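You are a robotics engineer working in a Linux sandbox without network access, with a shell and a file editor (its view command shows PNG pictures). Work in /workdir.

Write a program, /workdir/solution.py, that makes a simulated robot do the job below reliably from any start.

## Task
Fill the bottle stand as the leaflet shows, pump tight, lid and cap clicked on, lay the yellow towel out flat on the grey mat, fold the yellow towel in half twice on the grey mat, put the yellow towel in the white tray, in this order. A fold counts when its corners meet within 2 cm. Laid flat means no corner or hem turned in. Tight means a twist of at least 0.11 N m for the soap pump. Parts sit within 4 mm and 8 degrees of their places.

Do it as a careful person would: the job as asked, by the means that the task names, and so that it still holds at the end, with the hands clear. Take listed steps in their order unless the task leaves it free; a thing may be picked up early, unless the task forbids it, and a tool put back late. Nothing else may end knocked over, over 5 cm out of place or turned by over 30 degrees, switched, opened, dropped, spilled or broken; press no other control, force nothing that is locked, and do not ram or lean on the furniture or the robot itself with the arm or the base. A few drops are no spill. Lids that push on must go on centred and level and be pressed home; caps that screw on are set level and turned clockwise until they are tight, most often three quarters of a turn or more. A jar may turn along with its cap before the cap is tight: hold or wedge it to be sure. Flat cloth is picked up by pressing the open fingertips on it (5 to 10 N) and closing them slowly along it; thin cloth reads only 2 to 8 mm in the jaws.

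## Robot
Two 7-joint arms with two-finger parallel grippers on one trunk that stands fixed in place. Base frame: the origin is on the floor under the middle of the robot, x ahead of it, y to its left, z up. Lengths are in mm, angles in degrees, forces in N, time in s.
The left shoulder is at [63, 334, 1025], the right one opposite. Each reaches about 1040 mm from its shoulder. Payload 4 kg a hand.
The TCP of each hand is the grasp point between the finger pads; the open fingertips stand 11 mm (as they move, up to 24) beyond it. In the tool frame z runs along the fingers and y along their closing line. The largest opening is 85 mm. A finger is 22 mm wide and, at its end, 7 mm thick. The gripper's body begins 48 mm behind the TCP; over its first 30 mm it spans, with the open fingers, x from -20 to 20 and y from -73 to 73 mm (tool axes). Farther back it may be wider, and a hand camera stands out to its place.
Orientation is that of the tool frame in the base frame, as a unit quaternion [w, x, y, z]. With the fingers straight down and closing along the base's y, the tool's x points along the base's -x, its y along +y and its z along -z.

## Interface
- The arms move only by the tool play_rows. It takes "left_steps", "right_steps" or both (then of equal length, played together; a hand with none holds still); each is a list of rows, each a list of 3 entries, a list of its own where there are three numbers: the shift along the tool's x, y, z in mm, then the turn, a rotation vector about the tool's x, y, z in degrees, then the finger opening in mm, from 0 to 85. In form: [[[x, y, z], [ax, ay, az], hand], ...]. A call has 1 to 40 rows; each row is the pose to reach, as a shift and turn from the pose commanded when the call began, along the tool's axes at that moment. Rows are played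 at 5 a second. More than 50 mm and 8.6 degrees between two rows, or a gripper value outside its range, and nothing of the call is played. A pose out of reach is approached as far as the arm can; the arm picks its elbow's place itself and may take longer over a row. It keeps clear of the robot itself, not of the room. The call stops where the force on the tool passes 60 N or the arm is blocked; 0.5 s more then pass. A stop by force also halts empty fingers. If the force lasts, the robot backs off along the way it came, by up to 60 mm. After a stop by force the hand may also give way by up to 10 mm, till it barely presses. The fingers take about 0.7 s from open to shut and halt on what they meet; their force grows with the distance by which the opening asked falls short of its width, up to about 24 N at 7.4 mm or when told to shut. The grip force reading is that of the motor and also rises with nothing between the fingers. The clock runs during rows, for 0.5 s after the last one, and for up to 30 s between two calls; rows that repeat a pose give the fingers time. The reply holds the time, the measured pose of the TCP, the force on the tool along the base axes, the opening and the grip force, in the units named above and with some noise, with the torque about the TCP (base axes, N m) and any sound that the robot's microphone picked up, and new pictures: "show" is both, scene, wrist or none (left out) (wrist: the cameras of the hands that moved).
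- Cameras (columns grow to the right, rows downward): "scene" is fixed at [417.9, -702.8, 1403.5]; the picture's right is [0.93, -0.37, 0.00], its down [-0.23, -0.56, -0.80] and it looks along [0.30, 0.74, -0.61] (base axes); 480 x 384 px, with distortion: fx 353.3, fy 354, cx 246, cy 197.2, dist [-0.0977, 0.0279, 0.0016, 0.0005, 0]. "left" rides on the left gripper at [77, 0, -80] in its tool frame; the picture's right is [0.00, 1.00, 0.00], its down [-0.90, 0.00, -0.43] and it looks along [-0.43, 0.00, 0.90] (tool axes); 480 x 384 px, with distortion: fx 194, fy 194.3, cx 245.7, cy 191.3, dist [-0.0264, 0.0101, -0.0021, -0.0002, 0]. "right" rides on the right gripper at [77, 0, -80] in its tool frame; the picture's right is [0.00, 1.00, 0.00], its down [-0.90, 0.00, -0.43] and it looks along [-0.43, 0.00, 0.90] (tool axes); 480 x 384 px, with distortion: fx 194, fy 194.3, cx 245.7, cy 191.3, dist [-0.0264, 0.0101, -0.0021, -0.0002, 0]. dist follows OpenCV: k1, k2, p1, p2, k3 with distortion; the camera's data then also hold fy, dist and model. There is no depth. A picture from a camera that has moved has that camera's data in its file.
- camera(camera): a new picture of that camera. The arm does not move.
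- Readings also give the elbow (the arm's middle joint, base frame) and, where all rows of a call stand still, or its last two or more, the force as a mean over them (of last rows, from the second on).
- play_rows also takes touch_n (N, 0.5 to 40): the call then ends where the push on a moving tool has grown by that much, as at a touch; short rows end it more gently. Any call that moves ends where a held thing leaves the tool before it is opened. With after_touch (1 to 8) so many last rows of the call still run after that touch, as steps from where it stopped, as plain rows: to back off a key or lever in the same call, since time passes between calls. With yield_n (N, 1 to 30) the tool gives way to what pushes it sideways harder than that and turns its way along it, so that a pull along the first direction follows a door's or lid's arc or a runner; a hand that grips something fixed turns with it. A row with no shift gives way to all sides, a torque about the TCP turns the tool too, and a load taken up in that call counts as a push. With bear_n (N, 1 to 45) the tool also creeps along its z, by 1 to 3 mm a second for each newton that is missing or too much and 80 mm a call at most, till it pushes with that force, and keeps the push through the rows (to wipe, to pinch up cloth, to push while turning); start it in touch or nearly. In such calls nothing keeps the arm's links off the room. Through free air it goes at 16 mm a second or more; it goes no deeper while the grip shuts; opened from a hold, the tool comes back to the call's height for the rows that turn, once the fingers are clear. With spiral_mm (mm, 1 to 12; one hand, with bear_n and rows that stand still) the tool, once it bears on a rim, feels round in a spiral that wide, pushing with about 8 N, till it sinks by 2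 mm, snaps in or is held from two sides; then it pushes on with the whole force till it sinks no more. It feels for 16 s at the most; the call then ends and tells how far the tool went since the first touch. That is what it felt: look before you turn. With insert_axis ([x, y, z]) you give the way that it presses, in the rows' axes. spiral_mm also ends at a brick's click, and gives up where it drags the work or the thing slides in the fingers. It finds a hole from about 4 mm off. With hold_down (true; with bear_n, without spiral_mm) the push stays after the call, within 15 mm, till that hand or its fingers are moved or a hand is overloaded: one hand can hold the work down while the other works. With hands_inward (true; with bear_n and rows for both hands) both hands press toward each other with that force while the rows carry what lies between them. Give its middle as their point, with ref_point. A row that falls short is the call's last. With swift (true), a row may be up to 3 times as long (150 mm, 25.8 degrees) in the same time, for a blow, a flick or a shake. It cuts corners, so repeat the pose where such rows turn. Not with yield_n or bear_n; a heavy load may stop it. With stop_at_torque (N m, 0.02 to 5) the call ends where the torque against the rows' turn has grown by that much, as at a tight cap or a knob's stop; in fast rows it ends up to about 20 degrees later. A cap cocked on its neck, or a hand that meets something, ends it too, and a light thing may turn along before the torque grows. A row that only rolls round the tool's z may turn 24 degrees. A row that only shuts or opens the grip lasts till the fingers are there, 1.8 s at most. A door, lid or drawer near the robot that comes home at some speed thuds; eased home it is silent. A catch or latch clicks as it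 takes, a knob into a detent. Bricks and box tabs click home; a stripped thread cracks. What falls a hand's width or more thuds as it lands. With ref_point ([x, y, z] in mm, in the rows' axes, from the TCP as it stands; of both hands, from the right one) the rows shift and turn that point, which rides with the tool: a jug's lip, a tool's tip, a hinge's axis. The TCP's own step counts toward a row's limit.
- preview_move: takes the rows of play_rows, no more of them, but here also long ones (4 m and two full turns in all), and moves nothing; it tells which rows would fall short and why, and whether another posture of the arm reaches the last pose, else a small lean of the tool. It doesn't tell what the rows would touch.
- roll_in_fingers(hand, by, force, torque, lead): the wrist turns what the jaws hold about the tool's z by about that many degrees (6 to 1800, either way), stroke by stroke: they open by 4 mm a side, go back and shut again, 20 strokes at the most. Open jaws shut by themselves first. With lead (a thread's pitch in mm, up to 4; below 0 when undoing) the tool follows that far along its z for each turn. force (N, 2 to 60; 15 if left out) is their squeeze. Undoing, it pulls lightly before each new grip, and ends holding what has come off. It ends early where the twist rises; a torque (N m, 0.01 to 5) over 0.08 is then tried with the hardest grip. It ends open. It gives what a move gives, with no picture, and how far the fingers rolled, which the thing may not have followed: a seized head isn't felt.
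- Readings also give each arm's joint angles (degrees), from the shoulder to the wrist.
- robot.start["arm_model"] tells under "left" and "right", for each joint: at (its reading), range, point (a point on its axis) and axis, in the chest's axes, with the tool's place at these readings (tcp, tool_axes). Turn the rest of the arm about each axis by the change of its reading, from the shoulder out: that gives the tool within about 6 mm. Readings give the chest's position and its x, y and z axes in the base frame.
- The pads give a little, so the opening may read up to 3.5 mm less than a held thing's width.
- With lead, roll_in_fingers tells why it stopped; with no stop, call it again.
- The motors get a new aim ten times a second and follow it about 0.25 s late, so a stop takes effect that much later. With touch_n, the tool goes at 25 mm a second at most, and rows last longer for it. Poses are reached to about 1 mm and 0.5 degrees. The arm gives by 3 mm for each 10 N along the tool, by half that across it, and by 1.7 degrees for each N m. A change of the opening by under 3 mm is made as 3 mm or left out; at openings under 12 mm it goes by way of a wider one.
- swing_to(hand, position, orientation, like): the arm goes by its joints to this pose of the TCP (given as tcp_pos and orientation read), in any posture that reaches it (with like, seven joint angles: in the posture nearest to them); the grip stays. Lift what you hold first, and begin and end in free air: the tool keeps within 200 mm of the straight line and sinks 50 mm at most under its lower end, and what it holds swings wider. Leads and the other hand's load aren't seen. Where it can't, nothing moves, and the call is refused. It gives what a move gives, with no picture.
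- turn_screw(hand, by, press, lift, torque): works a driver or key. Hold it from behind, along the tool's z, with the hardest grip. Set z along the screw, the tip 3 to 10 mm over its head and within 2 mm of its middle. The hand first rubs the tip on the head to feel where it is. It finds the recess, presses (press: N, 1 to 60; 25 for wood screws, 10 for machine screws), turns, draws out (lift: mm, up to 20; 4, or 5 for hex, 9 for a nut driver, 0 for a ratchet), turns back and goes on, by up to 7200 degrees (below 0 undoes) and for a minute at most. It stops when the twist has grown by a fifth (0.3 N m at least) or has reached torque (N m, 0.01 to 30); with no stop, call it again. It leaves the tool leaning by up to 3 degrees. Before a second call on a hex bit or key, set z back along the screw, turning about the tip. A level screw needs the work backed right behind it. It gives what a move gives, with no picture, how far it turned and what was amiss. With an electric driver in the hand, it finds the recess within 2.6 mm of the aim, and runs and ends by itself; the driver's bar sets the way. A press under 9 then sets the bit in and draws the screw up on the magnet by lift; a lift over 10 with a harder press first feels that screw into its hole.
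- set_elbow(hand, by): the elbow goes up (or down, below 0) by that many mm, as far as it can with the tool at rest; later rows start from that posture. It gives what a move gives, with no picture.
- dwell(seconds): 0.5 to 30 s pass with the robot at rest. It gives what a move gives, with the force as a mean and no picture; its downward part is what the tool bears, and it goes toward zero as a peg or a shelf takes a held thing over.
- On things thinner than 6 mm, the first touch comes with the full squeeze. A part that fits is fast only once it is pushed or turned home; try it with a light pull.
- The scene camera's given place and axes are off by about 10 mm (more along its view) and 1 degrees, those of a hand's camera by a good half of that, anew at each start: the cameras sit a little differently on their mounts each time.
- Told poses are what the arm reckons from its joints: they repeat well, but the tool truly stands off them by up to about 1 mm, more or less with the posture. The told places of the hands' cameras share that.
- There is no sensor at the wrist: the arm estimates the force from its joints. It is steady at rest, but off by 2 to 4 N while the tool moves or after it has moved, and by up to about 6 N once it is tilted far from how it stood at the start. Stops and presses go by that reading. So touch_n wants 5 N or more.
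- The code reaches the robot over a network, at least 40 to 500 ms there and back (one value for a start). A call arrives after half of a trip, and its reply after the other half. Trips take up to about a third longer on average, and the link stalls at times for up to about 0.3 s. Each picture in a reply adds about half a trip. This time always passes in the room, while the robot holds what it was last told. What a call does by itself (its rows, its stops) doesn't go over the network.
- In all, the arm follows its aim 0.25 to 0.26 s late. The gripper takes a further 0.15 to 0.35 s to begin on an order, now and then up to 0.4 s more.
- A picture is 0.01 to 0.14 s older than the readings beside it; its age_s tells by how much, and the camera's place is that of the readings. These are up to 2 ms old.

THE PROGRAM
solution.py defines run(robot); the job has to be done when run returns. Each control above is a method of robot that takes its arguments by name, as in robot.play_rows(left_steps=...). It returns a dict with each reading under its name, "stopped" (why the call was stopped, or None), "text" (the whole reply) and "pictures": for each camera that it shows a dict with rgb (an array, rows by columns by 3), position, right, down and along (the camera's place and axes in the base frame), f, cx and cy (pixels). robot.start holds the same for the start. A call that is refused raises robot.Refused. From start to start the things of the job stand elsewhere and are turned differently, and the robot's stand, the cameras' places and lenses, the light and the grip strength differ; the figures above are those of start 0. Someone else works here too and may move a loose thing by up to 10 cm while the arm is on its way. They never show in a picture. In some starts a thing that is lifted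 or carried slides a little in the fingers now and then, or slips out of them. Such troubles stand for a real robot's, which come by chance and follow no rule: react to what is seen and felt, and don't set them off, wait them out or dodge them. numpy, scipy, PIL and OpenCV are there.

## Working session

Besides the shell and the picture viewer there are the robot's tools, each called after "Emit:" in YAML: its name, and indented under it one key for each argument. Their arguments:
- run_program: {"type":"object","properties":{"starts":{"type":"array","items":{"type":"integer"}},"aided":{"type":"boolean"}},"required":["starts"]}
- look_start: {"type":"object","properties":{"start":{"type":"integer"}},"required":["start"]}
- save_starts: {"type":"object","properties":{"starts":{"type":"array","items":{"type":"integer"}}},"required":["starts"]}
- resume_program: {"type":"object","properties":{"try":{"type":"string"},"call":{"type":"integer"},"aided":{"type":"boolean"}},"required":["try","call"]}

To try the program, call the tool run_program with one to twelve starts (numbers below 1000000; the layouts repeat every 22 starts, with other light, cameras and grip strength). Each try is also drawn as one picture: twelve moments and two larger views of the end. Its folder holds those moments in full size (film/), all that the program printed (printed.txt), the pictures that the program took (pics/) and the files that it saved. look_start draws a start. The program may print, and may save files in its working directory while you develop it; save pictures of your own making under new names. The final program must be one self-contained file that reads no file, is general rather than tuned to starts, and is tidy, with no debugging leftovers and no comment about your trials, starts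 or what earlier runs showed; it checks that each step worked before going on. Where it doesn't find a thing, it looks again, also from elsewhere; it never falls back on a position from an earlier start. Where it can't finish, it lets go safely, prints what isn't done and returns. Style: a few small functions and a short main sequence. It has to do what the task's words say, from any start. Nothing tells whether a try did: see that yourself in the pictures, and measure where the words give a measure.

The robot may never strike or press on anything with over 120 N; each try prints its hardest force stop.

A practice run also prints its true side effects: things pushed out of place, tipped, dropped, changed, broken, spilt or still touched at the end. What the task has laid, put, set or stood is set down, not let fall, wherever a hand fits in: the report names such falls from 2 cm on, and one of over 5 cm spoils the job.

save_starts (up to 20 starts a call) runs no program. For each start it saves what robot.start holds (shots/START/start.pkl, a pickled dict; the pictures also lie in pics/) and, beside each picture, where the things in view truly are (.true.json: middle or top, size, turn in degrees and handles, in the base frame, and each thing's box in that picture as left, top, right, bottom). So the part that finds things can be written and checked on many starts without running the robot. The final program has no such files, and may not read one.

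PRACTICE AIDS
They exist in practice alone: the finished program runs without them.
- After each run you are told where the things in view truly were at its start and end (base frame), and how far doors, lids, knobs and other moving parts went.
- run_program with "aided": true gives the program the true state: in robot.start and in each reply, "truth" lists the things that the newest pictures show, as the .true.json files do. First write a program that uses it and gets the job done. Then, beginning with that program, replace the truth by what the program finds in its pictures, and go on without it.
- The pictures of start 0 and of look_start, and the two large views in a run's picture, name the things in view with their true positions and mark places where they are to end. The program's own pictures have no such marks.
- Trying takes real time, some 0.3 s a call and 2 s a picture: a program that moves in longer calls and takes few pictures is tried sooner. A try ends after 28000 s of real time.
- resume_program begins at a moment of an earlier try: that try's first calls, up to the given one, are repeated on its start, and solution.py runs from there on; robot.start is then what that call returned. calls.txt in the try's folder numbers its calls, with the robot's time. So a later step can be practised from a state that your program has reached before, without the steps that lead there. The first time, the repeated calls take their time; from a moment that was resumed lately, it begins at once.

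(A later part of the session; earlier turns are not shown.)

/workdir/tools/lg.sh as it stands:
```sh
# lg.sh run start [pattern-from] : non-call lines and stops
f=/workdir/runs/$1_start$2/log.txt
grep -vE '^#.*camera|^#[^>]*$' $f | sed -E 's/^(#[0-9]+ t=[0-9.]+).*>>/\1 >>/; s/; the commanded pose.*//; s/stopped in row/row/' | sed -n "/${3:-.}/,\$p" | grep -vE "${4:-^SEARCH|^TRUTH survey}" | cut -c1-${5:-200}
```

```bash
cd /workdir; cat dev/m_stand.py dev/x8.py dev/devlog.py; cat tools/l2.sh
```

```text
# ---------------------------------------------------------------- the bottle stand

STANDING = [3, 3, 0.01, 0.01, 0.01, 5]
LOOSE = [3, 3, 3, 4, 4, 4]
SPARE, RUN_IN = 16.0, 36.0
STROKE, NOZZLE_PLAY = 70.0, 40.0
HOPS = [0 * UP] + [radius * toward(a + 15 * radius) for radius in (2, 4) for a in range(0, 360, 60)]
Seat = namedtuple("Seat", "base offset entry slack turns")


def make_things():
    """The stand, its parts and the pump's holder. Labels, slots and nozzle point along -x."""
    nozzle = np.concatenate([block([-x], (-4.3, 4.3), (38.5 - 0.19 * x, 43.5 - 0.19 * x)) for x in np.linspace(5, 33.7, 6)])
    return (Thing("bottle stand", [(block((-35.8, 35.8), (-101, 101), (0, 26)), WOOD)], sides=2),
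            Thing("soap bottle", [(block((-25.8, 25.8), (-25.8, 25.8), (0, 88.5)), PINK), (drum((11.8, 88.5), (11.8, 103)), PINK)],
                  [(68, 14, 52)], label=(76, 44, 68), sides=4),
            Thing("freshener jar", [(drum((26.7, 0), (26.7, 45.5)), GREEN), (drum((21.2, 45.5), (21.2, 54.3)), GREEN)],
                  [(36, 9, 53)], label=(86, 24, 40)),
            Thing("gargle bottle", [(drum((20.6, 0), (20.6, 59.5), (11, 68.5)), DARK), (drum((13.7, 76), (13.7, 87.3)), WHITE)],
                  [(50, 12, 41)], label=(120, 29, 51)),
            Thing("dosing cap", [(drum((16.6, 0), (16.5, 24)), BLUE)], [(14, 8, 34)]),
            Thing("vented lid", [(drum((26.2, 0), (26.6, 18)), WHITE)], [(11, 7, 53)]),
            Thing("soap pump", [(drum((15.5, 0), (15.5, 18)), WHITE), (drum((11, 34), (11, 44)), WHITE), (nozzle, WHITE),
                                (drum((4.5, 18), (4.5, 34), step=45), WHITE),
                                (drum(*((2.5, z) for z in np.linspace(-77, 0, 8)), step=45), WHITE)],
                  [(12, 6, 31), (-22, 6, 5), (-42, 6, 5)], sides=1),
            Thing("pump holder", [(drum((29, 0), (29, 8)), STEEL), (drum((11, 8), (11, 102)), STEEL)]))


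def turn_to_label(bottle, views, others):
    """Turns a bottle's model about its axis till its label lies where the views show it."""
    span, low, high = bottle.label
    side, azimuths = bottle.solids[0], np.arange(0, 360, 2)
    outward = np.array([toward(a) for a in azimuths])
    reach = outward @ side.normals.T / np.where(abs(side.normals[:, 2]) < 0.1, -side.offsets, np.inf)
    normals = side.normals[reach.argmax(1)] @ bottle.R.T
    points = bottle.place(outward / reach.max(1)[:, None] + np.linspace(low, high, 7)[:, None, None] * UP)
    votes = weights = 0.0
    for view in views:
        weight = (np.clip((unit(view.position - points) * normals).sum(-1) - 0.12, 0, 1) ** 2 * view.shows(points, others)).mean(0)
        seen = view.colours(points)
        paper = (PAPER(seen) & ~side.colour(seen)).mean(0) > 0.4
        votes, weights = votes + weight * np.where(paper, 1, -1), weights + weight
    turns = np.arange(0, 360, 90 if bottle.sides else 2) + 0.0
    covered = abs(wrap(azimuths - 180 - turns[:, None])) < span / 2
    bottle.R = bottle.R @ turn(turns[(covered @ (votes / (weights + 0.01))).argmax()] * UP)


def turn_to_slots(lid, views):
    """Turns the lid's model till its slots lie on the dark stripes."""
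    along, across = np.meshgrid(np.linspace(-12, 12, 9), np.arange(-10.5, 11, 3.5))
    stripes = np.stack([along, across, np.full_like(along, 18)], -1)
    turns = [lid.R @ turn(azimuth * UP) for azimuth in range(0, 180, 2)]
    lid.R = max(turns, key=lambda R: sum(view.colours(lid.p + stripes @ R.T).mean((1, 2)) @ [3, -4, 3, -4, 3, -4, 3] for view in views))


def turn_to_nozzle(pump, views):
    """Turns the upright pump's model till its nozzle lies where the views show it."""
    out, aside = np.meshgrid(np.linspace(18, 31, 6), (-9, 0, 9))
    lines = np.stack([-out, aside, 41.5 - 0.19 * out], -1)
    turns = [pump.R @ turn(azimuth * UP) for azimuth in range(0, 360, 3)]
    pump.R = max(turns, key=lambda R: sum(WHITE(view.colours(pump.p + lines @ R.T)).mean(1) @ [-1, 3, -1] for view in views))


def grasps(part):
    """Ways to hold a part as it rests: place and axes of the tool in the part's axes, width, and which grip it is."""
    if part.upright():
        ways = [aim(azimuth, tilt) for azimuth in range(0, 360, 90 if part.sides == 4 else 15) for tilt in (0, 10, 20, 32, -10, -20, -32)]
    else:
        azimuth = wrap(heading(part.R[2]))
        azimuth -= wrap(azimuth, 90) if part.sides == 4 else 0
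        ways = [aim(azimuth + 90 + 90 * side, side * tilt) for side in (1, -1) for tilt in (0, 15, 30, 45, 52, 60, 68, 80, 90, 100, 115, 130)]
    own = part.moved(np.zeros(3), np.eye(3)).points()
    for (number, (height, depth, width)), R in product(enumerate(part.grips[:1] if part.upright() else part.grips), ways):
        p = height * UP - (tip_length(width) - depth) * R[:, 2]
        if Body(finger_solids(width + 6), p, R).gap(own) > 1:
            yield p, R, width, number


def gap_between(first, second):
    return min(first.gap(second.points()), second.gap(first.points()))


class Bench:
    """The bottle stand, the things about it and the hand that works there."""

    def __init__(self, hand, mat):
        self.hand, self.rig, self.mat, self.hold, self.done = hand, hand.rig, mat, None, set()
        self.things = self.stand, self.soap, self.jar, self.gargle, self.cap, self.lid, self.pump, self.holder = make_things()
        self.table = mat.p[2] - MAT_THICKNESS
        self.seats = {self.jar: Seat(self.stand, (0, -2.5, 6), 20, 8, [0]),
                      self.gargle: Seat(self.stand, (0, -69, 6), 20, 8, [0]),
                      self.soap: Seat(self.stand, (0, 65, 6), 20, 8, [0]),
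                      self.pump: Seat(self.soap, (0, 0, 94.5), 86, 14, range(0, 360, 15)),
                      self.lid: Seat(self.jar, (0, 0, 47), 8, 2.5, [0, 180]),
                      self.cap: Seat(self.gargle, (0, 0, 68), 20, 4, range(0, 360, 15))}

    def seat_of(self, part):
        seat = self.seats[part]
        return seat.base.place(np.array(seat.offset, float))

    def others(self, *left_out):
        return [thing for thing in self.things if thing.p is not None and thing not in left_out]

    def obstacles(self, *left_out):
        """The other things, and the leaflet that leans back behind the stand."""
        leaflet = Solid(np.r_[block((88, 400), (-230, 230), [0]), block((230, 400), (-230, 230), [260])])
        return self.others(*left_out) + [Body([leaflet], self.stand.p, self.stand.R)]

    def look(self, target, azimuth, aside, above):
        return look(self.hand, target, self.hand.bearing(target) + azimuth, aside, above, self.table + HEADROOM + 10)

    # Seeing

    def confirm(self, thing, views):
        """Fits a thing near where it was; tells whether it is there."""
        p, R = thing.p, thing.R
        seen = fit(thing, views, STANDING if thing.R[2, 2] > 0.9999 and thing is not self.pump else LOOSE, self.others(thing))[0]
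        log('CONFIRM', thing.name, f'{seen:.2f}', thing.p - p, turn_of(thing.R @ R.T))
        if seen < 0.3 or norm(thing.p - p) > 12:
            thing.p, thing.R = p, R
            return False
        return True

    def check_unmoved(self, thing, view):
        """Makes sure that a view does not gainsay where a thing is thought to be; tells where it shows it."""
        twin, others = thing.moved(thing.p, thing.R), self.others(thing)
        if sum(len(outline(twin, solid, view, others)[0]) for solid in twin.solids) < 30:
            return thing
        seen = fit(twin, [view], STANDING, others)[0]
        log('UNMOVED', thing.name, f'{seen:.2f}', twin.p - thing.p)
        if seen < 0.25 or norm(twin.p - thing.p) > 4.5:
            raise Trouble(f"the {thing.name} has moved")
        return twin if seen > 0.6 else thing

    def search(self, thing, views):
        """Finds a thing anew, standing or lying."""
        middle = self.mat.p if self.stand.p is None else self.stand.at(-110, 0)
        grid = frame(middle, 0).grid(*((640, 5.0) if self.stand.p is None else (400, 4.0)))
        choices = [(thing.rests(self.table), STANDING), (thing.rests(self.table + 5, lying=True), LOOSE)][:2 if thing.grips else 1]
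        if thing is self.pump:
            choices = [choices[1], (thing.rests(self.table + 10), [3, 3, 3, 1, 1, 8])]
        best = 0.25, None, thing.R
        for rests, spread in choices:
            seen = find(thing, views, grid, rests, [] if thing is self.stand else self.obstacles(thing, self.holder), spread)
            best = max(best, (seen, thing.p, thing.R), key=lambda found: found[0])
            if seen > 0.45:
                break
        seen, thing.p, thing.R = best
        if thing.p is not None and thing.p[2] < self.table + 1 and abs(self.mat.local(thing.p)[:2]).max() < MAT_SIZE / 2:
            thing.p = at_height(thing.p, self.mat.p[2])
        log('SEARCH', thing.name, f'{seen:.2f}', thing.p, thing.R[:, 0] * 100, thing.R[:, 2] * 100)
        if thing is self.stand and thing.p is not None:
            face_away(thing, 180)

    def survey(self):
        """Finds all things, looking from more places while one is missing."""
        views, middle = [], self.stand.at(-110, 40)
        for places in ([(0, 0, 0, 70, 370), (0, 0, 60, 180, 290), (0, 0, -60, 180, 290)],
                       [(0, 160, 0, 40, 300), (0, -160, 0, 40, 300), (80, 0, 0, 20, 300)]):
            views += [self.look(middle + self.stand.R @ (ahead, left, 0), *way) for ahead, left, *way in places]
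            before = self.stand.moved(self.stand.p, self.stand.R)
            for thing in self.things:
                if self.stand.p is None:
                    raise Trouble("the bottle stand is not to be seen")
                if thing in self.done:
                    thing.p, thing.R = self.stand.place(before.local(thing.p)), self.stand.R @ before.R.T @ thing.R
                elif thing is self.holder and self.pump.p is not None and self.pump.upright() and self.pump.p[2] < self.table + 95:
                    thing.p = at_height(self.pump.p, self.table)
                elif thing.p is None or not self.confirm(thing, views):
                    self.search(thing, views)
            if len(self.others()) == len(self.things):
                return

    def inspect(self, thing):
        """Takes a close look at a thing from three sides and finds its front; near its seat, sees to its base too."""
        for _ in range(3):
            if thing.p is not None:
                views = [self.look(thing.points().mean(0), side, 150, 200) for side in (-100, 0, 100)]
                near = thing in self.seats and norm(thing.p - self.seat_of(thing)) < 15
                if self.confirm(thing, views) and (not near or self.confirm(self.seats[thing].base, views)):
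                    if thing.label:
                        turn_to_label(thing, views, self.others(thing))
                    elif thing is self.lid:
                        turn_to_slots(thing, views)
                    elif thing is self.pump and thing.upright():
                        turn_to_nozzle(thing, views)
                    report(self.rig.robot, self, 'inspect', [thing])
                    return
            self.survey()
        raise Trouble(f"the {thing.name} is not to be seen")

    def sits(self, part):
        """Whether a part is on its seat, level and the right way round."""
        facing = heading(part.R[:, 0]) - heading(self.stand.R[:, 0])
        return (norm(part.p - self.seat_of(part)) < 7 and angle_between(part.R[:, 2], UP) < 8
                and (part in (self.pump, self.cap) or min(abs(wrap(facing - a)) for a in self.seats[part].turns) < 4.5))

    # Planning

    def rate(self, p, R, opening, rise, obstacles):
        """How well the hand gets to a pose from above: 1 is with ease, under 0 not at all."""
        ease = -1 if abs(R[2, 1]) > 0.15 else min(self.hand.ease(q, R, 25) for q in (p, p + rise * UP))
        if ease <= 0:
            return -1.0
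        points = hand_points(p, R, opening)
        column = np.concatenate([points - back * R[:, 2] + up * UP for back, up in ((0, 0), (18, 0), (RUN_IN, 0), (RUN_IN, 25), (RUN_IN, 55))])
        column = column[column[:, 2] < max(points[:, 2].min() + 1, self.table + HEADROOM)]
        gap = min(body.gap(column) for body in obstacles)
        return min(0.8, 2 * ease, (gap - 1) / 7, (points[:, 2].min() - self.table - 1) / 1.5) - 0.002 * angle_between(R[:, 2], -UP)

    def rates(self, part, holds, p, R, rise):
        obstacles = [body for body in self.obstacles(part) if body.gap(p) < 200] + [part.moved(p, R)]
        return np.array([self.rate(p + R @ place, R @ axes, width + SPARE, rise, obstacles) for place, axes, width, _ in holds])

    def stopovers(self, part, R):
        """Poses on the mat, clear of other things and at a handy distance, in which a part rests as it does with these axes."""
        places = self.mat.grid(110, 22).reshape(-1, 3)
        near = [min(other.gap(place + 20 * UP) for other in self.others(part)) for place in places]
        place = places[np.argmin(abs(norm((places - self.hand.shoulder)[:, :2]) - 570) + 5 * np.maximum(0, 150 - np.array(near))
                                 + 0.3 * norm(places - self.stand.p))]
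        for azimuth in range(0, 360, 30):
            axes = turn(azimuth * UP) @ (np.eye(3) if R[2, 2] > 0.9 else R)
            shape = part.moved(np.zeros(3), axes).points()
            yield place - at_height(shape.mean(0), shape[:, 2].min()), axes

    def plan(self, part):
        """A grasp that takes a part to its seat, or else to a handier pose on the mat: grasp, place, axes, and which."""
        holds, p, entry = list(grasps(part)), self.seat_of(part), self.seats[part].entry
        turns = [self.stand.R @ turn(a * UP) for a in self.seats[part].turns]
        now = self.rates(part, holds, part.p, part.R, 30)
        usable = np.array([number == 0 and (part is not self.pump or not part.moved(np.zeros(3), np.eye(3)).hides(
            place + axes @ self.hand.camera, np.array([-83 * UP]), 0.0)[0]) for place, axes, _, number in holds])
        seated = np.array([np.where(usable, self.rates(part, holds, p + 5 * UP, R, entry + 5), -1) for R in turns])
        direct = np.minimum(now, seated)
        which, hold = np.unravel_index(direct.argmax(), direct.shape)
        best = direct.max(), holds[hold], p, turns[which], True
        if best[0] < 0.35:
            for place, R in self.stopovers(part, part.R):
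                there = self.rates(part, holds, place, R, 30)
                score = min(np.minimum(now, there).max(), np.minimum(there, seated).max()) - 0.2
                if score > best[0] and not (part is self.pump and part.upright()):
                    best = score, holds[np.minimum(now, there).argmax()], place, R, False
        log('PLAN', part.name, f'{best[0]:.2f} direct {direct.max():.2f} now {now.max():.2f} seat {seated.max():.2f}', best[4], best[1][3],
            'pick', part.R @ best[1][1][:, 0] * 100, part.R @ best[1][1][:, 2] * 100, 'put', best[3] @ best[1][1][:, 0] * 100, best[3] @ best[1][1][:, 2] * 100)
        if best[0] < -0.15:
            raise Trouble(f"there is no way to take hold of the {part.name}")
        return best[1:]

    # Handling

    def follow_hand(self, part):
        part.p, part.R = self.hand.p + self.hand.R @ self.hold[0], self.hand.R @ self.hold[1]

    def tool_for(self, p, R):
        """The pose of the tool that has the held part at this one."""
        axes = R @ self.hold[1].T
        return p - axes @ self.hold[0], axes

    def pick(self, part, grasp):
        hand, rig, (place, axes, width, _) = self.hand, self.rig, grasp
        p, R = part.place(place), part.R @ axes
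        start = p - RUN_IN * R[:, 2]
        over = start + max(0, part.points()[:, 2].max() + 12 - hand_points(start, R, width + SPARE)[:, 2].min()) * UP
        rig.fly(hand, over, hand.within_reach(over, R), 85, self.table + HEADROOM + 30)
        self.check_unmoved(part, photograph(hand))
        rig.follow({hand: [(q, hand.within_reach(q, R), width + SPARE) for q in (over, over, start, start)]}, step=15)
        rig.go(hand, start, R)
        if rig.feel(hand, p, 8.0) > 3:
            raise Trouble(f"the fingers met something at the {part.name}")
        rig.go(hand, opening=0)
        log('GRIP', part.name, hand.read('width'), hand.read('grip_force'), hand.read('ft_force'), hand.pose()[0] - p)
        if abs(hand.read("width") - width + 0.5) > 3:
            raise Trouble(f"the fingers missed the {part.name}")
        p, R = hand.p, hand.R
        middle = (part.at(0, 0, place[2]) - p) @ R
        self.hold = (part.p - p) @ R - (0, middle[1], 0), R.T @ part.R

    def carry(self, part, p, R):
        """Takes the held part to a pose, no higher than it must go to clear the other things."""
        hand, obstacles = self.hand, self.obstacles(part)
        goal = self.tool_for(p, R)
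        for height in max(hand.p[2] + 20, goal[0][2]) + np.arange(0, 200, 12):
            at = hand.line((at_height(hand.p, height), hand.R), (at_height(goal[0], height), goal[1]))[0]
            for place, axes in map(at, np.linspace(0, 1, 20)):
                axes = hand.within_reach(place, axes)
                load, points = part.moved(place + axes @ self.hold[0], axes @ self.hold[1]), hand_points(place, axes, hand.read("width"))
                if (min(load.points()[:, 2].min(), points[:, 2].min()) < self.table + 14
                        or any(min(body.gap(points), gap_between(body, load)) < 9 for body in obstacles)):
                    break
            else:
                break
        self.rig.travel({hand: (*goal, None)}, height, swift=False)
        self.follow_hand(part)

    def let_go(self):
        hand, self.hold = self.hand, None
        self.rig.go(hand, opening=min(85, hand.read("width") + SPARE))
        clear = hand.p - RUN_IN * hand.R[:, 2]
        way = chain([hand.p, clear, at_height(clear, max(clear[2] + 20, self.table + HEADROOM + 30))], 4)
        self.rig.follow({hand: [(p, hand.within_reach(p, hand.R), None) for p in way]})

    def set_down(self, part, p, R):
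        """Puts the held part on a free place."""
        self.carry(part, p + 18 * UP, R)
        self.rig.feel(self.hand, self.hand.p - 24 * UP)
        part.p, part.R = p, R
        self.let_go()

    def sight_slide(self, part):
        """Sees how far the part has slid in the fingers; gives the view."""
        self.follow_hand(part)
        view, twin = photograph(self.hand), part.moved(part.p, part.R)
        seen = fit(twin, [view], [0.01, 0.01, 6, 0.01, 0.01, 0.01], self.others(part), (14, 6, 3))[0]
        log('SLIDE', part.name, f'{seen:.2f}', twin.p - part.p); report(self.rig.robot, self, 'held', [part])
        if seen > 0.15:
            part.p, self.hold = twin.p, ((twin.p - self.hand.p) @ self.hand.R, self.hold[1])
        return view

    def insert(self, part, seat, R):
        """Lowers the held part into or onto its base, hopping about where it meets the rim."""
        hand, rig, base, offset = self.hand, self.rig, seat.base, np.array(seat.offset, float)
        self.carry(part, base.place(offset) + (seat.entry + 14) * UP, R)
        base.p = self.check_unmoved(base, self.sight_slide(part)).p
        p, height = base.place(offset), seat.entry + 9
        for hop in HOPS:
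            rig.follow({hand: [(at_height(hand.p, hand.p[2] + 3 * bool(hop.any())), None, None),
                               (*self.tool_for(p + hop + height * UP, R), None)]}, step=10)
            rig.go(hand, *self.tool_for(p + hop + (height - 1) * UP, R))
            rig.feel(hand, hand.p - (height + 8) * UP)
            self.follow_hand(part)
            log('INSERT', part.name, part.p - p, turn_of(part.R @ R.T), hand.read('ft_force'))
            if part.p[2] > p[2] + 2:
                rig.press(hand, 8)
                self.follow_hand(part)
                log('PRESS', part.name, part.p - p, hand.read('ft_force'))
            if part.p[2] > p[2] + seat.slack and not hop.any():
                self.sight_slide(part)
            if part.p[2] < p[2] + seat.slack:
                part.p, part.R = at_height(part.p, p[2]), R
                return self.let_go()
            height = part.p[2] - p[2] + 9
        rig.go(hand, *self.tool_for(at_height(part.p, p[2] + seat.entry + 14), R), step=10)
        raise Trouble(f"the {part.name} does not go home")

    def park(self, part, rested):
        """Frees the hand after a mishap; a part that it still holds is put down as it rested before."""
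        if self.hold:
            self.rig.play({self.hand: [(self.hand.p, self.hand.R, 0)] * 5})
        if not self.hold or self.hand.read("width") < 2:
            self.let_go()
        elif part is self.pump and rested[2, 2] > 0.9:
            self.insert(part, Seat(self.holder, (0, 0, 88), 92, 14, []), rested)
        else:
            hold = [(-self.hold[0] @ self.hold[1], self.hold[1].T, self.hand.read("width"), 0)]
            self.set_down(part, *max(self.stopovers(part, rested), key=lambda pose: self.rates(part, hold, *pose, 30)[0]))

    def bring(self, part):
        """Takes a part to its seat, by way of the mat if need be, till it is seen to sit there."""
        self.inspect(self.seats[part].base)
        for _ in range(9):
            self.inspect(part)
            if self.sits(part):
                return self.done.add(part)
            before = part.p, part.R
            grasp, p, R, direct = self.plan(part)
            try:
                self.pick(part, grasp)
                if direct:
                    self.insert(part, self.seats[part], R)
                else:
                    self.set_down(part, p, R)
            except Trouble as trouble:
                print(f"Trying again: {trouble}.")
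                log('TROUBLE', trouble)
                part.p, part.R = before
                with suppress(Trouble):
                    self.park(part, before[1])
                self.survey()
        raise Trouble(f"the {part.name} does not get to its place")

    def click(self, part):
        """Presses a lid or cap home with the shut fingers."""
        hand, rig = self.hand, self.rig
        top = part.at(0, 0, part.local(part.points())[:, 2].max())
        poses = [(top - tip_length(0) * R[:, 2], R) for R in (aim(azimuth, tilt) for azimuth in range(0, 360, 15) for tilt in (0, 5, 10, 20))]
        p, R = max(poses, key=lambda pose: self.rate(*pose, 0, 30, self.obstacles(part, self.seats[part].base)))
        rig.fly(hand, p + 20 * UP, hand.within_reach(p + 20 * UP, R), 0, self.table + HEADROOM + 30)
        rig.go(hand, p + 8 * UP, R)
        rig.feel(hand, p - 8 * UP)
        log('TOP', part.name, (hand.p + tip_length(0) * hand.R[:, 2])[2] - self.table - 6, hand.read('ft_force'), R[:, 2])
        for force in (10, 16, 24, 32):
            rig.press(hand, force, 6)
            log('TOP', force, (hand.p + tip_length(0) * hand.R[:, 2])[2] - self.table - 6, hand.read('ft_force'))
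        rig.go(hand, hand.p + 45 * UP, step=10)
        self.let_go()

    def stroke(self, torque, force):
        """Turns the pump's collar clockwise by one stroke, with the fingers clear of the nozzle; tells whether it got tight."""
        hand, rig, pump = self.hand, self.rig, self.pump
        bearing, (height, depth, width) = hand.bearing(pump.p), pump.grips[0]

        def pose(azimuth, tilt):
            R = aim(bearing + azimuth, tilt)
            return self.soap.at(0, 0, 92 + height) - (tip_length(width) - depth) * R[:, 2], R

        tilt = max(range(0, 36, 3), key=lambda t: min(0.15, *(hand.ease(*pose(a, t)) for a in (-STROKE, 0, STROKE))))
        first = min(STROKE, STROKE + 2 * NOZZLE_PLAY - (STROKE + NOZZLE_PLAY + bearing - heading(pump.R[:, 0])) % 180)
        p, R = pose(first, tilt)
        if norm(hand.p - p) > 45:
            rig.fly(hand, p + 50 * UP, hand.within_reach(p + 50 * UP, R), 85, self.table + HEADROOM + 30)
            rig.follow({hand: [(q, hand.within_reach(q, R), None) for q in np.linspace(p + 40 * UP, p, 4)]})
        else:
            rig.follow({hand: [(q + 6 * UP, axes, 85) for q, axes in (pose(a, tilt) for a in np.linspace(wrap(heading(hand.R[:, 0]) - bearing), first, 8))]})
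        rig.go(hand, p, R)
        photograph(hand); report(rig.robot, self, 'stroke', [pump, self.stand])
        rig.go(hand, opening=0)
        log('STROKE', tilt, first, 'nozzle', wrap(heading(pump.R[:, 0])), hand.read('width'), hand.read('ft_force'), hand.p - p)
        start = hand.R
        stop = rig.play({hand: [(*pose(a, tilt), 0) for a in [first] * 3 + list(np.arange(first - 2, -STROKE, -4.0))]}, bear_n=force,
                        insert_axis=(-UP @ hand.R).tolist(), stop_at_torque=torque)
        log('TURNED', turn_of(hand.R @ start.T)[2], bool(stop), hand.read('ft_force'), hand.read('torque').tolist(), hand.p - p)
        if stop:
            before, t0 = hand.R, hand.read('torque') @ hand.R[:, 2]
            stop = rig.play({hand: [(hand.p, hand.R @ turn(a * UP), 0) for a in np.arange(1, 21, 1.5)]}, stop_at_torque=0.15)
            log('ROLL', turn_of(hand.R @ before.T)[2], bool(stop), t0, hand.read('torque') @ hand.R[:, 2], hand.read('ft_force'))
        pump.R = turn(turn_of(hand.R @ start.T)[2] * UP) @ pump.R
        rig.go(hand, opening=85)
        return stop

def run(robot):
    robot = Spy(robot); rig = robot.rig = Rig(robot)
    try: job(robot, rig)
    except Exception: log(traceback.format_exc())

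def job(robot, rig):
    for h in rig.hands: rig.swing(h, *h.rest)
    mat = find_mat(rig)
    hand = min(rig.hands, key=lambda h: norm(h.shoulder - mat.at(0, 320)))
    views = calibrate(hand, mat); log('MAT', mat.p, heading(mat.R[:, 0]), hand.mount.round(2).tolist(), hand.gain.round(2).tolist())
    B = Bench(hand, mat)
    B.search(B.stand, views)
    B.survey()
    for part in (B.jar, B.gargle, B.soap, B.pump): B.bring(part)
    try:
        stops = 0
        for k in range(14):
            if B.stroke(0.3, 8): stops += 1
            if stops == 2: break
        if START % 2:
            rig.go(hand, opening=0); rig.press(hand, 20)
            for k in range(8):
                rig.play({hand: [(hand.p, hand.R @ turn(a * UP), 0) for a in (1, 2)]}); log('OVER', hand.read('torque') @ hand.R[:, 2], hand.read('ft_force'))
            photograph(hand); report(robot, B, 'over', [B.pump, B.soap, B.stand])
    except Trouble as e: log('TROUBLE', e)
    B.let_go(); B.inspect(B.pump)
    for part in (B.lid, B.cap):
        B.bring(part); B.click(part)
    B.inspect(part)


# ---- development aids
import os, time, pickle, json, re, traceback
START = int(re.search(r'start(\d+)', os.getcwd()).group(1)) if re.search(r'start(\d+)', os.getcwd()) else -1
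_LOG = open('log.txt', 'a') if START >= 0 else None
np.set_printoptions(precision=1, suppress=True, linewidth=200)
def log(*a):
    print(*[round(float(x), 2) if isinstance(x, (float, np.floating)) else x for x in a], file=_LOG, flush=True)
class Spy:
    def __init__(s, robot):
        s._r = robot; s.start = robot.start; s.Refused = robot.Refused; s.n = 0; s.t0 = time.time(); s.last = robot.start; s.truth = robot.start.get('truth'); s.T = {}; s.rig = None
        s.note(s.truth)
    def note(s, truth):
        for t in truth or []: s.T.setdefault(t['name'], {}).update(t)
    def __getattr__(s, name):
        def call(**kw):
            try:
                r = getattr(s._r, name)(**kw)
            except s.Refused as e:
                log('REFUSED', name, e); raise
            s.n += 1
            if 'time_s' in r: s.last = r
            if r.get('truth') is not None: s.truth = r['truth']; s.note(s.truth)
            hs = [h for h in ('left', 'right') if h + '_steps' in kw or kw.get('hand') == h]
            o = {k: (v if not isinstance(v, list) else np.round(v, 2).tolist()) for k, v in kw.items() if not k.endswith('_steps')}
            msg = f"#{s.n} t={r.get('time_s')} rt={time.time()-s.t0:.0f} {name} {o}"
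            if 'time_s' in r:
                for h in hs:
                    msg += f" | {h[0]} n={len(kw.get(h+'_steps',[]))} p={r[h+'_tcp_pos']} w={r[h+'_width']} gf={r[h+'_grip_force']} F={r[h+'_ft_force']} Tz={r[h+'_torque'][2]} q={np.round(r[h+'_joint angles']).astype(int).tolist()}"
            extra = [l for l in r['text'].split('\n') if not re.match(r'(left_|right_|chest|time_s|taken|left joints allow|right joints allow)', l)]
            log(msg, *(['>>', *extra] if extra else []))
            for cam, pic in r['pictures'].items():
                os.makedirs('v', exist_ok=True)
                h = getattr(s.rig, cam, None)
                pickle.dump({'cam': cam, 'pic': pic, 'state': {k: v for k, v in s.last.items() if k not in ('pictures', 'arm_model', 'truth')}, 'truth': r.get('truth'),
                             'mount': h and h.mount, 'gain': h and h.gain}, open(f'v/{s.n:03d}_{cam}.pkl', 'wb'))
            return r
        return call
    def thing(s, name, key='centre'):
        return next((t for t in s.truth if t['name'] == name and key in t), None)
def report(robot, bench, tag, things=None):
    for t in things or bench.things:
        k = robot.T.get(t.name)
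        if k is None or t.p is None: log('TRUTH', tag, t.name, 'missing', t.p, k); continue
        q = t.local(t.points()); c = t.place((q.min(0) + q.max(0)) / 2)
        log('TRUTH', tag, t.name, 'err', c - k['centre'], 'yaw', wrap(heading(t.R[:, 0]) - k['yaw'] - 90), 'true', k['centre'], k['yaw'], k['tilt'])
# l2.sh run start from exclude width
sh /workdir/tools/lg.sh $1 $2 "${3:-.}" "${4:-^SEARCH|^CONFIRM}" 400 | sed -E 's/row [0-9]+ \((left|right) hand\): //; s/the force on the tool changed by as much as was asked/touch/; s/the (left|right) tool went since the first touch/went/; s/ pick .*//; s/the torque grew by the amount asked/TQ/; s/it sank and bears again, or is held from two sides/sank/; s/(freshener|gargle|vented|dosing|bottle|soap) (jar|bottle|lid|cap|stand|pump)/\1/; s/ +/ /g' | grep -v '>> touch$' | cut -c1-${5:-150}
```

```bash
cd /workdir; for s in 4 6 9 5 21; do echo "== $s"; tail -12 runs/018_start$s/log.txt | cut -c1-260; done; cat tools/lg.sh
```

```text
== 4
    try: job(robot, rig)
         ~~~^^^^^^^^^^^^
  File "solution.py", line 1190, in job
    B.bring(part); B.click(part)
    ~~~~~~~^^^^^^
  File "solution.py", line 1047, in bring
    self.inspect(part)
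    ~~~~~~~~~~~~^^^^^^
  File "solution.py", line 876, in inspect
    raise Trouble(f"the {thing.name} is not to be seen")
<run_path>.Trouble: the vented lid is not to be seen

== 6
    try: job(robot, rig)
         ~~~^^^^^^^^^^^^
  File "solution.py", line 1190, in job
    B.bring(part); B.click(part)
    ~~~~~~~^^^^^^
  File "solution.py", line 1047, in bring
    self.inspect(part)
    ~~~~~~~~~~~~^^^^^^
  File "solution.py", line 876, in inspect
    raise Trouble(f"the {thing.name} is not to be seen")
<run_path>.Trouble: the vented lid is not to be seen

== 9
    try: job(robot, rig)
         ~~~^^^^^^^^^^^^
  File "solution.py", line 1190, in job
    B.bring(part); B.click(part)
    ~~~~~~~^^^^^^
  File "solution.py", line 1047, in bring
    self.inspect(part)
    ~~~~~~~~~~~~^^^^^^
  File "solution.py", line 876, in inspect
    raise Trouble(f"the {thing.name} is not to be seen")
<run_path>.Trouble: the vented lid is not to be seen

== 5
    try: job(robot, rig)
         ~~~^^^^^^^^^^^^
  File "solution.py", line 1188, in job
    B.let_go(); B.inspect(B.pump)
                ~~~~~~~~~^^^^^^^^
  File "solution.py", line 875, in inspect
    self.survey()
    ~~~~~~~~~~~^^
  File "solution.py", line 850, in survey
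    raise Trouble("the bottle stand is not to be seen")
<run_path>.Trouble: the bottle stand is not to be seen

== 21
    ~~~~~~~~^^
  File "solution.py", line 843, in survey
    views, middle = [], self.stand.at(-110, 40)
                        ~~~~~~~~~~~~~^^^^^^^^^^
  File "solution.py", line 133, in at
    return self.place(np.stack(np.broadcast_arrays(x, y, z), -1))
           ~~~~~~~~~~^^^^^^^^^^^^^^^^^^^^^^^^^^^^^^^^^^^^^^^^^^^^
  File "solution.py", line 136, in place
    return self.p + points @ self.R.T
           ~~~~~~~^~~~~~~~~~~~~~~~~~~
TypeError: unsupported operand type(s) for +: 'NoneType' and 'float'

# lg.sh run start [pattern-from] : non-call lines and stops
f=/workdir/runs/$1_start$2/log.txt
grep -vE '^#.*camera|^#[^>]*$' $f | sed -E 's/^(#[0-9]+ t=[0-9.]+).*>>/\1 >>/; s/; the commanded pose.*//; s/stopped in row/row/' | sed -n "/${3:-.}/,\$p" | grep -vE "${4:-^SEARCH|^TRUTH survey}" | cut -c1-${5:-200}
```

```bash
cd /workdir; sh tools/l2.sh 018 4 "PLAN soap pump" "^SEARCH|^TRUTH stroke|^UNMOVED" 170 | head -90
```

```text
PLAN soap 0.78 direct 0.78 now 0.80 seat 0.78 True 0
GRIP soap 30.8 21.8 [ 0.6 -0.9 1.9] [ 0.6 -0.7 0.1]
SLIDE soap 0.32 [-0. -0. 0.6]
TRUTH held soap err [-1.3 0.5 -0.5] yaw -3.39 true [768.0, 470.0, 924.0] 48.0 1
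INSERT soap [1.7 0.3 7.8] [ 0.1 -0.4 0.2] [ 1.9 -0.9 1.6]
PRESS soap [1.1 0.5 7.2] [-1.2 -1.5 7.1]
CONFIRM soap 0.69 [-1.5 -0.7 0.1] [0.2 0. 0.8]
CONFIRM soap 0.78 [-0.7 -0.3 0. ] [-0. -0. -0.4]
TRUTH inspect soap err [ 0.7 -0.4 -0.8] yaw 3.64 true [767.0, 472.0, 824.0] 51.0 0
STROKE 6 -6.81 nozzle 144.64 30.4 [0.1 0.1 2. ] [ 0.2 -0.1 -0.4]
TURNED -61.3 False [1.7 0.3 9.5] [0.28, 0.49, -0.05] [ 1.1 2.5 -1.2]
STROKE 6 70.0 nozzle 83.34 30.8 [ 1.6 -0.5 1.1] [-0.3 0.7 0.2]
TURNED -137.38 False [0.4 0.7 8.1] [0.19, 0.29, 0.05] [-1. 4.5 -1.3]
STROKE 6 -25.48 nozzle -54.04 30.8 [ 0.3 -0.5 1.4] [0.3 0. 0. ]
TURNED -41.73 False [0.9 0.6 9. ] [-0.01, 0.34, 0.19] [ 0.6 1.4 -0.9]
STROKE 6 70.0 nozzle -95.77 30.8 [ 1.3 -1. 1.8] [0.1 0.5 0.9]
TURNED -137.97 False [-0.1 -1.1 8.3] [0.34, 0.15, 0.08] [-0.5 4.6 -0.5]
STROKE 6 -25.18 nozzle 126.26 30.8 [ 0. -0.4 1.4] [0.1 0.1 0.1]
TURNED -41.93 False [-1. -0.8 7.1] [0.25, 0.04, 0.18] [ 0.9 2.1 -0.7]
STROKE 6 70.0 nozzle 84.33 30.8 [ 1.8 -1.3 1.5] [ 0.2 -0.4 0.6]
TURNED -138.11 False [-0.5 -0.2 7.8] [0.0, 0.26, 0.14] [-0.8 5.2 -0.6]
STROKE 6 -25.22 nozzle -53.77 30.8 [ 1.5 -1.3 3.4] [ 0.1 0.2 -0.2]
TURNED -41.19 False [0.5 0.6 6.2] [0.16, 0.09, 0.06] [ 1. 1.5 -0.9]
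STROKE 6 70.0 nozzle -94.97 30.8 [ 1.6 -1.3 3.3] [-0.5 -0.3 0.2]
TURNED -137.46 False [-1.2 -0.9 9.1] [0.23, 0.12, 0.31] [-0.4 5.1 -1.8]
STROKE 6 -23.87 nozzle 127.57 30.8 [1. 0.2 1.3] [-0. -0. 0.4]
TURNED -45.21 False [-0.3 -0.4 6.9] [0.25, 0.11, 0.26] [ 1.9 1.9 -3.2]
STROKE 6 70.0 nozzle 82.36 30.8 [-0.2 0. 3.8] [-0.8 1.6 2.3]
#214 t=529.9 >> TQ
TURNED -1.64 True [ 1.5 -0.5 0.7] [-0.04, 0.37, 0.2] [-0.3 1.4 2.1]
#215 t=531.7 >> TQ
ROLL -3.98 True -0.16 -0.01 [ 1. -0.5 0.8]
STROKE 6 70.0 nozzle 76.74 44.4 [ 0.6 -2.5 4.2] [-2.7 -0.1 0.8]
TURNED -138.47 False [ 1.9 -8.2 10.4] [-0.58, 0.27, 0.64] [ 5. -5. -2.]
STROKE 6 70.0 nozzle -61.73 31.3 [-0.7 0.5 4.2] [-1.3 1.5 1.1]
#227 t=564.7 >> TQ
TURNED -0.25 True [ 0.7 -0.5 1.6] [0.1, 0.25, 0.11] [-1. 0.9 1.1]
#228 t=566.0 >> TQ
ROLL -0.41 True -0.08 -0.08 [ 0.7 -0.2 1.3]
CONFIRM soap 0.53 [ 1.3 0.6 -6.1] [-0.3 -0.6 0.6]
CONFIRM soap 0.79 [1.4 0.8 0. ] [-0. 0. -1.2]
TRUTH inspect soap err [ 0.9 -0.3 -0.8] yaw 2.18 true [768.0, 472.0, 818.0] 50.0 0
CONFIRM freshener 0.93 [-0.3 -0.3 -0. ] [ 0. -0. -1.3]
CONFIRM bottle 0.54 [ 0.3 -1.1 0. ] [-0. -0. -0.9]
TRUTH inspect freshener err [-0.1 -1.1 -0.7] yaw -0.85 true [761.0, 410.0, 773.0] -91.0 0
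CONFIRM vented 0.72 [-0.4 -0.1 0. ] [ 0. -0. -3.3]
TRUTH inspect vented err [ 0.5 -0.4 -0.9] yaw -179.79 true [624.0, 610.0, 749.0] 159.0 0
PLAN vented 0.78 direct 0.78 now 0.80 seat 0.78 True 0
GRIP vented 52.9 21.6 [ 0.5 -1.2 1.9] [-0.2 -0.1 0.2]
SLIDE vented 0.42 [-0. -0. -0.9]
TRUTH held vented err [ 0.7 1. -0.4] yaw -179.33 true [760.0, 408.0, 824.0] -92.0 0
INSERT vented [ 0.8 -0.1 4.3] [-0.1 -0.1 0.3] [-0.7 -1.7 1.2]
PRESS vented [0.6 0.5 0.4] [ 0.6 -0.1 5. ]
CONFIRM vented 0.95 [0.1 0.6 0. ] [ 0. -0. -1.8]
CONFIRM freshener 0.05 [0.7 0.2 0. ] [-0. 0. -0.1]
CONFIRM bottle 0.38 [0.6 0.5 0. ] [-0. 0. 0.2]
CONFIRM dosing 0.90 [ 0.4 -0.1 -0. ] [-0. -0. -0.2]
CONFIRM vented 0.97 [ 0.4 -0.8 0. ] [-0. -0. -0.3]
CONFIRM vented 0.94 [-0.4 0.5 0. ] [ 0. -0. -0.7]
CONFIRM freshener 0.00 [0. 0. 0.] [0. 0. 0.]
CONFIRM bottle 0.31 [ 0. -0.1 0. ] [-0. 0. 0.1]
CONFIRM dosing 0.92 [-0.1 -0. -0. ] [-0. -0. 0.3]
CONFIRM vented 0.97 [ 0.4 -0.5 0. ] [-0. -0. -0.2]
CONFIRM vented 0.96 [-0.6 0.6 0. ] [ 0. -0. -0.5]
CONFIRM freshener 0.00 [0. 0. 0.] [0. 0. 0.]
CONFIRM bottle 0.43 [-0.3 -0.4 0. ] [-0. 0. -0.1]
CONFIRM dosing 0.87 [-0. -0.4 -0. ] [-0. -0. 1.]
CONFIRM vented 0.96 [ 0.5 -0.7 0. ] [-0. -0. -0.6]
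Traceback (most recent call last):
 File "solution.py", line 1165, in run
 try: job(robot, rig)
 ~~~^^^^^^^^^^^^
 File "solution.py", line 1190, in job
 B.bring(part); B.click(part)
 ~~~~~~~^^^^^^
 File "solution.py", line 1047, in bring
 self.inspect(part)
 ~~~~~~~~~~~~^^^^^^
 File "solution.py", line 876, in inspect
 raise Trouble(f"the {thing.name} is not to be seen")
<run_path>.Trouble: the vented is not to be seen
```

```bash
cd /workdir; sh tools/l2.sh 018 5 "STROKE" "^SEARCH|^UNMOVED|^CONF" 170 | tail -32; echo; sh tools/l2.sh 018 21 "." "^xx" 200 | head -8
```

```text
TRUTH stroke soap err [8.4 0.1 4.9] yaw -59.44 true [755.0, 285.0, 818.0] -141.0 0
TRUTH stroke bottle err [ 0.6 -1.5 -0.8] yaw -0.14 true [760.0, 213.0, 753.0] -90.0 0
STROKE 0 70.0 nozzle -110.44 30.8 [-1.3 -0.2 2.6] [ 0.5 -1.1 1.3]
#210 t=509.0 >> the held thing left the tool
TURNED -55.22 True [-3.8 2.9 1. ] [-0.65, 0.09, -0.02] [-5.1 -0.6 1.9]
#211 t=513.0 >> the held thing left the tool
ROLL -20.31 True 0.03 0.07 [-5.5 1.3 1.7]
OVER -0.17 [-8.2 1.8 16.8]
OVER -0.26 [-8. 1.6 15.6]
OVER -0.18 [-8.9 2.6 14.5]
OVER -0.16 [-7.8 2.1 16. ]
OVER -0.15 [-8.9 4.5 16.3]
OVER -0.12 [-10.4 3.9 16.8]
OVER -0.13 [-8.3 3.4 16.1]
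OVER -0.04 [-9.7 3.6 15.4]
TRUTH over soap err [ -3.1 -26.6 2.9] yaw -123.97 true [772.0, 302.0, 820.0] -152.0 3
TRUTH over soap err [-15.3 -17.7 -2.3] yaw 12.99 true [775.0, 294.0, 799.0] -103.0 3
TRUTH over bottle err [ 1.6 -19.5 -0.8] yaw 11.86 true [759.0, 231.0, 753.0] -102.0 0
Traceback (most recent call last):
 File "solution.py", line 1165, in run
 try: job(robot, rig)
 ~~~^^^^^^^^^^^^
 File "solution.py", line 1188, in job
 B.let_go(); B.inspect(B.pump)
 ~~~~~~~~~^^^^^^^^
 File "solution.py", line 875, in inspect
 self.survey()
 ~~~~~~~~~~~^^
 File "solution.py", line 850, in survey
 raise Trouble("the bottle is not to be seen")
<run_path>.Trouble: the bottle is not to be seen


TOUCH 743.52 [-0.2 0.7 1.8] [ 499.8 -512.2 741.4]
MAT [ 499.6 -512.1 743.5] -44.87 [2.31, 5.38, 4.64, 0.21, 0.11, 0.05] [1.11, 1.03, 1.0]
SEARCH bottle 0.25 None [100. 0. 0.] [ 0. 0. 100.]
Traceback (most recent call last):
 File "solution.py", line 1165, in run
 try: job(robot, rig)
 ~~~^^^^^^^^^^^^
 File "solution.py", line 1175, in job
```

```bash
cd /workdir; sh tools/l2.sh 018 5 "STROKE" "^SEARCH|^UNMOVED|^CONF|TRUTH stroke bottle" 170 | head -44; echo; for s in 6 9; do sh tools/l2.sh 018 $s "STROKE" "^SEARCH|^UNMOVED|^CONF|TRUTH stroke bottle" 170 | grep -E "TRUTH stroke|TURNED|ROLL" | sed -E 's/err \[[^]]*\]//' | cut -c1-110; echo; done
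```

```text
STROKE 0 -4.31 nozzle -49.12 30.4 [-0.8 2.6 0.4] [-0.2 0.5 0.1]
TURNED -61.38 False [-1. 3.6 7.2] [-0.13, 0.08, 0.02] [ 0.9 0.9 -0.8]
TRUTH stroke soap err [-0.6 -0.9 -0.1] yaw 0.5 true [764.0, 286.0, 823.0] 159.0 0
STROKE 0 70.0 nozzle -110.5 30.8 [-1.9 1.8 1.3] [ 0.2 0.1 -0.2]
#166 t=381.4 >> TQ
TURNED -103.68 True [-0.3 3. 0.3] [-0.48, -0.07, -0.08] [-0. 1.4 -1.4]
#167 t=386.9 >> TQ
ROLL -18.29 True 0.08 -0.05 [0.2 2.2 1. ]
TRUTH stroke soap err [-0.8 -0.8 0.9] yaw -0.47 true [766.0, 270.0, 822.0] 38.0 0
STROKE 0 -7.65 nozzle 127.53 30.8 [-2.1 5.6 0.9] [-0.7 0.1 0.6]
#173 t=400.5 >> TQ
TURNED -61.68 True [1. 2.5 0.4] [-0.26, 0.12, -0.01] [ 0.7 0.8 -0.2]
ROLL -20.47 False 0.01 0.04 [-1.6 2.9 2.1]
TRUTH stroke soap err [-0.8 0.4 0.9] yaw 0.38 true [754.0, 270.0, 822.0] -45.0 0
STROKE 0 70.0 nozzle 45.38 30.4 [0.4 1.3 0.2] [-0.6 -0.1 -0.5]
TURNED -138.16 False [-1.9 4.3 7.6] [-0.48, -0.21, 0.07] [ 1.4 1.3 -2.2]
TRUTH stroke soap err [-0.3 -0.2 1.9] yaw -0.78 true [761.0, 286.0, 821.0] 178.0 0
STROKE 0 70.0 nozzle -92.78 30.8 [0.1 0.1 4.3] [-0.1 0.4 1. ]
TURNED -137.59 False [0.8 2.4 7.4] [-0.27, 0.08, 0.0] [ 0.4 0.7 -0.9]
TRUTH stroke soap err [-0.6 -0.6 3.9] yaw -0.37 true [766.0, 270.0, 819.0] 40.0 0
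STROKE 0 -5.56 nozzle 129.63 30.8 [-1.5 1.3 1.4] [0.7 0.2 0.2]
TURNED -61.79 False [-2.5 2.7 7.9] [-0.34, -0.13, 0.03] [ 0.5 0.7 -0.7]
TRUTH stroke soap err [-0.9 0.3 3.9] yaw -0.16 true [757.0, 268.0, 819.0] -22.0 0
STROKE 0 70.0 nozzle 67.84 30.8 [-0.8 1.4 -0.9] [-0.5 -0.2 0. ]
TURNED -137.11 False [-1.5 2.1 5.4] [-0.27, -0.16, 0.22] [ 0.8 1. -3.2]
TRUTH stroke soap err [1.9 0.3 4.9] yaw -19.27 true [755.0, 285.0, 818.0] -140.0 0
STROKE 0 -24.46 nozzle -69.27 30.4 [-1.2 3.4 0. ] [0.3 0.4 0.6]
TURNED -41.17 False [0.9 1.9 5.9] [-0.3, 0.05, 0.39] [ 1.1 0.1 -4.8]
TRUTH stroke soap err [8.4 0.1 4.9] yaw -59.44 true [755.0, 285.0, 818.0] -141.0 0
STROKE 0 70.0 nozzle -110.44 30.8 [-1.3 -0.2 2.6] [ 0.5 -1.1 1.3]
#210 t=509.0 >> the held thing left the tool
TURNED -55.22 True [-3.8 2.9 1. ] [-0.65, 0.09, -0.02] [-5.1 -0.6 1.9]
#211 t=513.0 >> the held thing left the tool
ROLL -20.31 True 0.03 0.07 [-5.5 1.3 1.7]
OVER -0.17 [-8.2 1.8 16.8]
OVER -0.26 [-8. 1.6 15.6]
OVER -0.18 [-8.9 2.6 14.5]
OVER -0.16 [-7.8 2.1 16. ]
OVER -0.15 [-8.9 4.5 16.3]
OVER -0.12 [-10.4 3.9 16.8]
OVER -0.13 [-8.3 3.4 16.1]
OVER -0.04 [-9.7 3.6 15.4]
TRUTH over soap err [ -3.1 -26.6 2.9] yaw -123.97 true [772.0, 302.0, 820.0] -152.0 3
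TRUTH over soap err [-15.3 -17.7 -2.3] yaw 12.99 true [775.0, 294.0, 799.0] -103.0 3

TURNED -105.63 False [-0.1 -0.8 7.3] [0.22, 0.2, 0.02] [ 0.8 3.3 -0.9]
TRUTH stroke soap  yaw 3.28 true [759.0, 469.0, 823.0] -10.0 0
TURNED -24.48 True [-0.3 0.7 -1.3] [-0.26, -0.06, -0.21] [ 0.7 0.2 -0.1]
ROLL -6.7 True 0.19 0.15 [-0.8 -0.2 -1. ]
TRUTH stroke soap  yaw 3.1 true [754.0, 471.0, 823.0] -41.0 0
TURNED -133.08 True [-1.9 -1.3 -1.3] [0.25, -0.37, -0.12] [ 0.5 2.4 -1.5]
ROLL -20.36 False 0.17 0.14 [-2.1 0. -0.1]
TRUTH stroke soap  yaw 3.67 true [763.0, 487.0, 822.0] 165.0 0
TURNED -137.77 False [-0.3 -1.3 7.5] [0.0, -0.1, -0.19] [ 0.7 3.5 -2.1]
TRUTH stroke soap  yaw 3.9 true [765.0, 470.0, 820.0] 27.0 0
TURNED -137.83 False [-0.4 -0.5 7.3] [-0.01, -0.11, 0.06] [ 0.3 3.4 -1.4]
TRUTH stroke soap  yaw 3.07 true [752.0, 482.0, 819.0] -110.0 0
TURNED -77.1 False [-1.6 -0.6 8.3] [0.06, 0.0, -0.27] [ 0.7 2.3 -1.2]
TRUTH stroke soap  yaw -3.03 true [760.0, 488.0, 819.0] 179.0 0
TURNED -29.34 True [ 0.3 0.2 -0.7] [0.13, 0.29, -0.2] [-0.8 0.5 0.1]
ROLL -20.09 False 0.23 0.21 [-0.3 -0.9 0.3]
TRUTH stroke soap  yaw -3.46 true [767.0, 485.0, 818.0] 130.0 0
TURNED -18.06 True [ 0.7 -0.8 -0.7] [-0.11, 0.05, -0.22] [ 0.1 -0. -0.9]
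ROLL -5.83 True 0.22 0.16 [-1. -1.3 -1.3]

TURNED -113.33 False [-1.7 0.2 8.1] [0.08, 0.09, 0.11] [-0.2 2.6 -1.7]
TRUTH stroke soap  yaw -0.7 true [761.0, 468.0, 823.0] -4.0 0
TURNED -137.62 False [-2.8 0.3 8.1] [0.01, 0.17, 0.03] [-0.9 3. -1.8]
TRUTH stroke soap  yaw -1.32 true [755.0, 484.0, 822.0] -141.0 0
TURNED -45.33 False [-0.5 0.4 7.6] [-0.09, 0.3, 0.06] [ 0.7 1.2 -1.1]
TRUTH stroke soap  yaw -2.65 true [762.0, 487.0, 822.0] 175.0 0
TURNED -137.73 False [-2.6 -0.6 9. ] [0.14, 0.09, 0.1] [-0.7 3.1 -3.1]
TRUTH stroke soap  yaw -3.38 true [767.0, 470.0, 820.0] 38.0 0
TURNED -21.25 True [-0.3 1. 0.3] [-0.02, -0.06, 0.02] [ 0.8 0.3 -0.3]
ROLL -3.87 True -0.02 -0.12 [ 0.3 1.8 -0.4]
TRUTH stroke soap  yaw -3.5 true [763.0, 469.0, 820.0] 13.0 0
TURNED -138.13 False [-2.5 0.4 8.8] [0.09, -0.05, 0.08] [-0.1 3.6 -1.6]
TRUTH stroke soap  yaw -3.62 true [754.0, 483.0, 819.0] -125.0 0
TURNED -57.81 False [-1.9 1.8 8. ] [0.01, 0.18, 0.08] [1.1 2.2 0.3]
TRUTH stroke soap  yaw -3.43 true [762.0, 487.0, 819.0] 177.0 0
TURNED -110.6 True [0.1 0.5 0.5] [-0.05, 0.01, 0.07] [-1. 2.9 -5.3]
ROLL -1.2 True -0.08 0.08 [-0.5 0.9 0.6]
```

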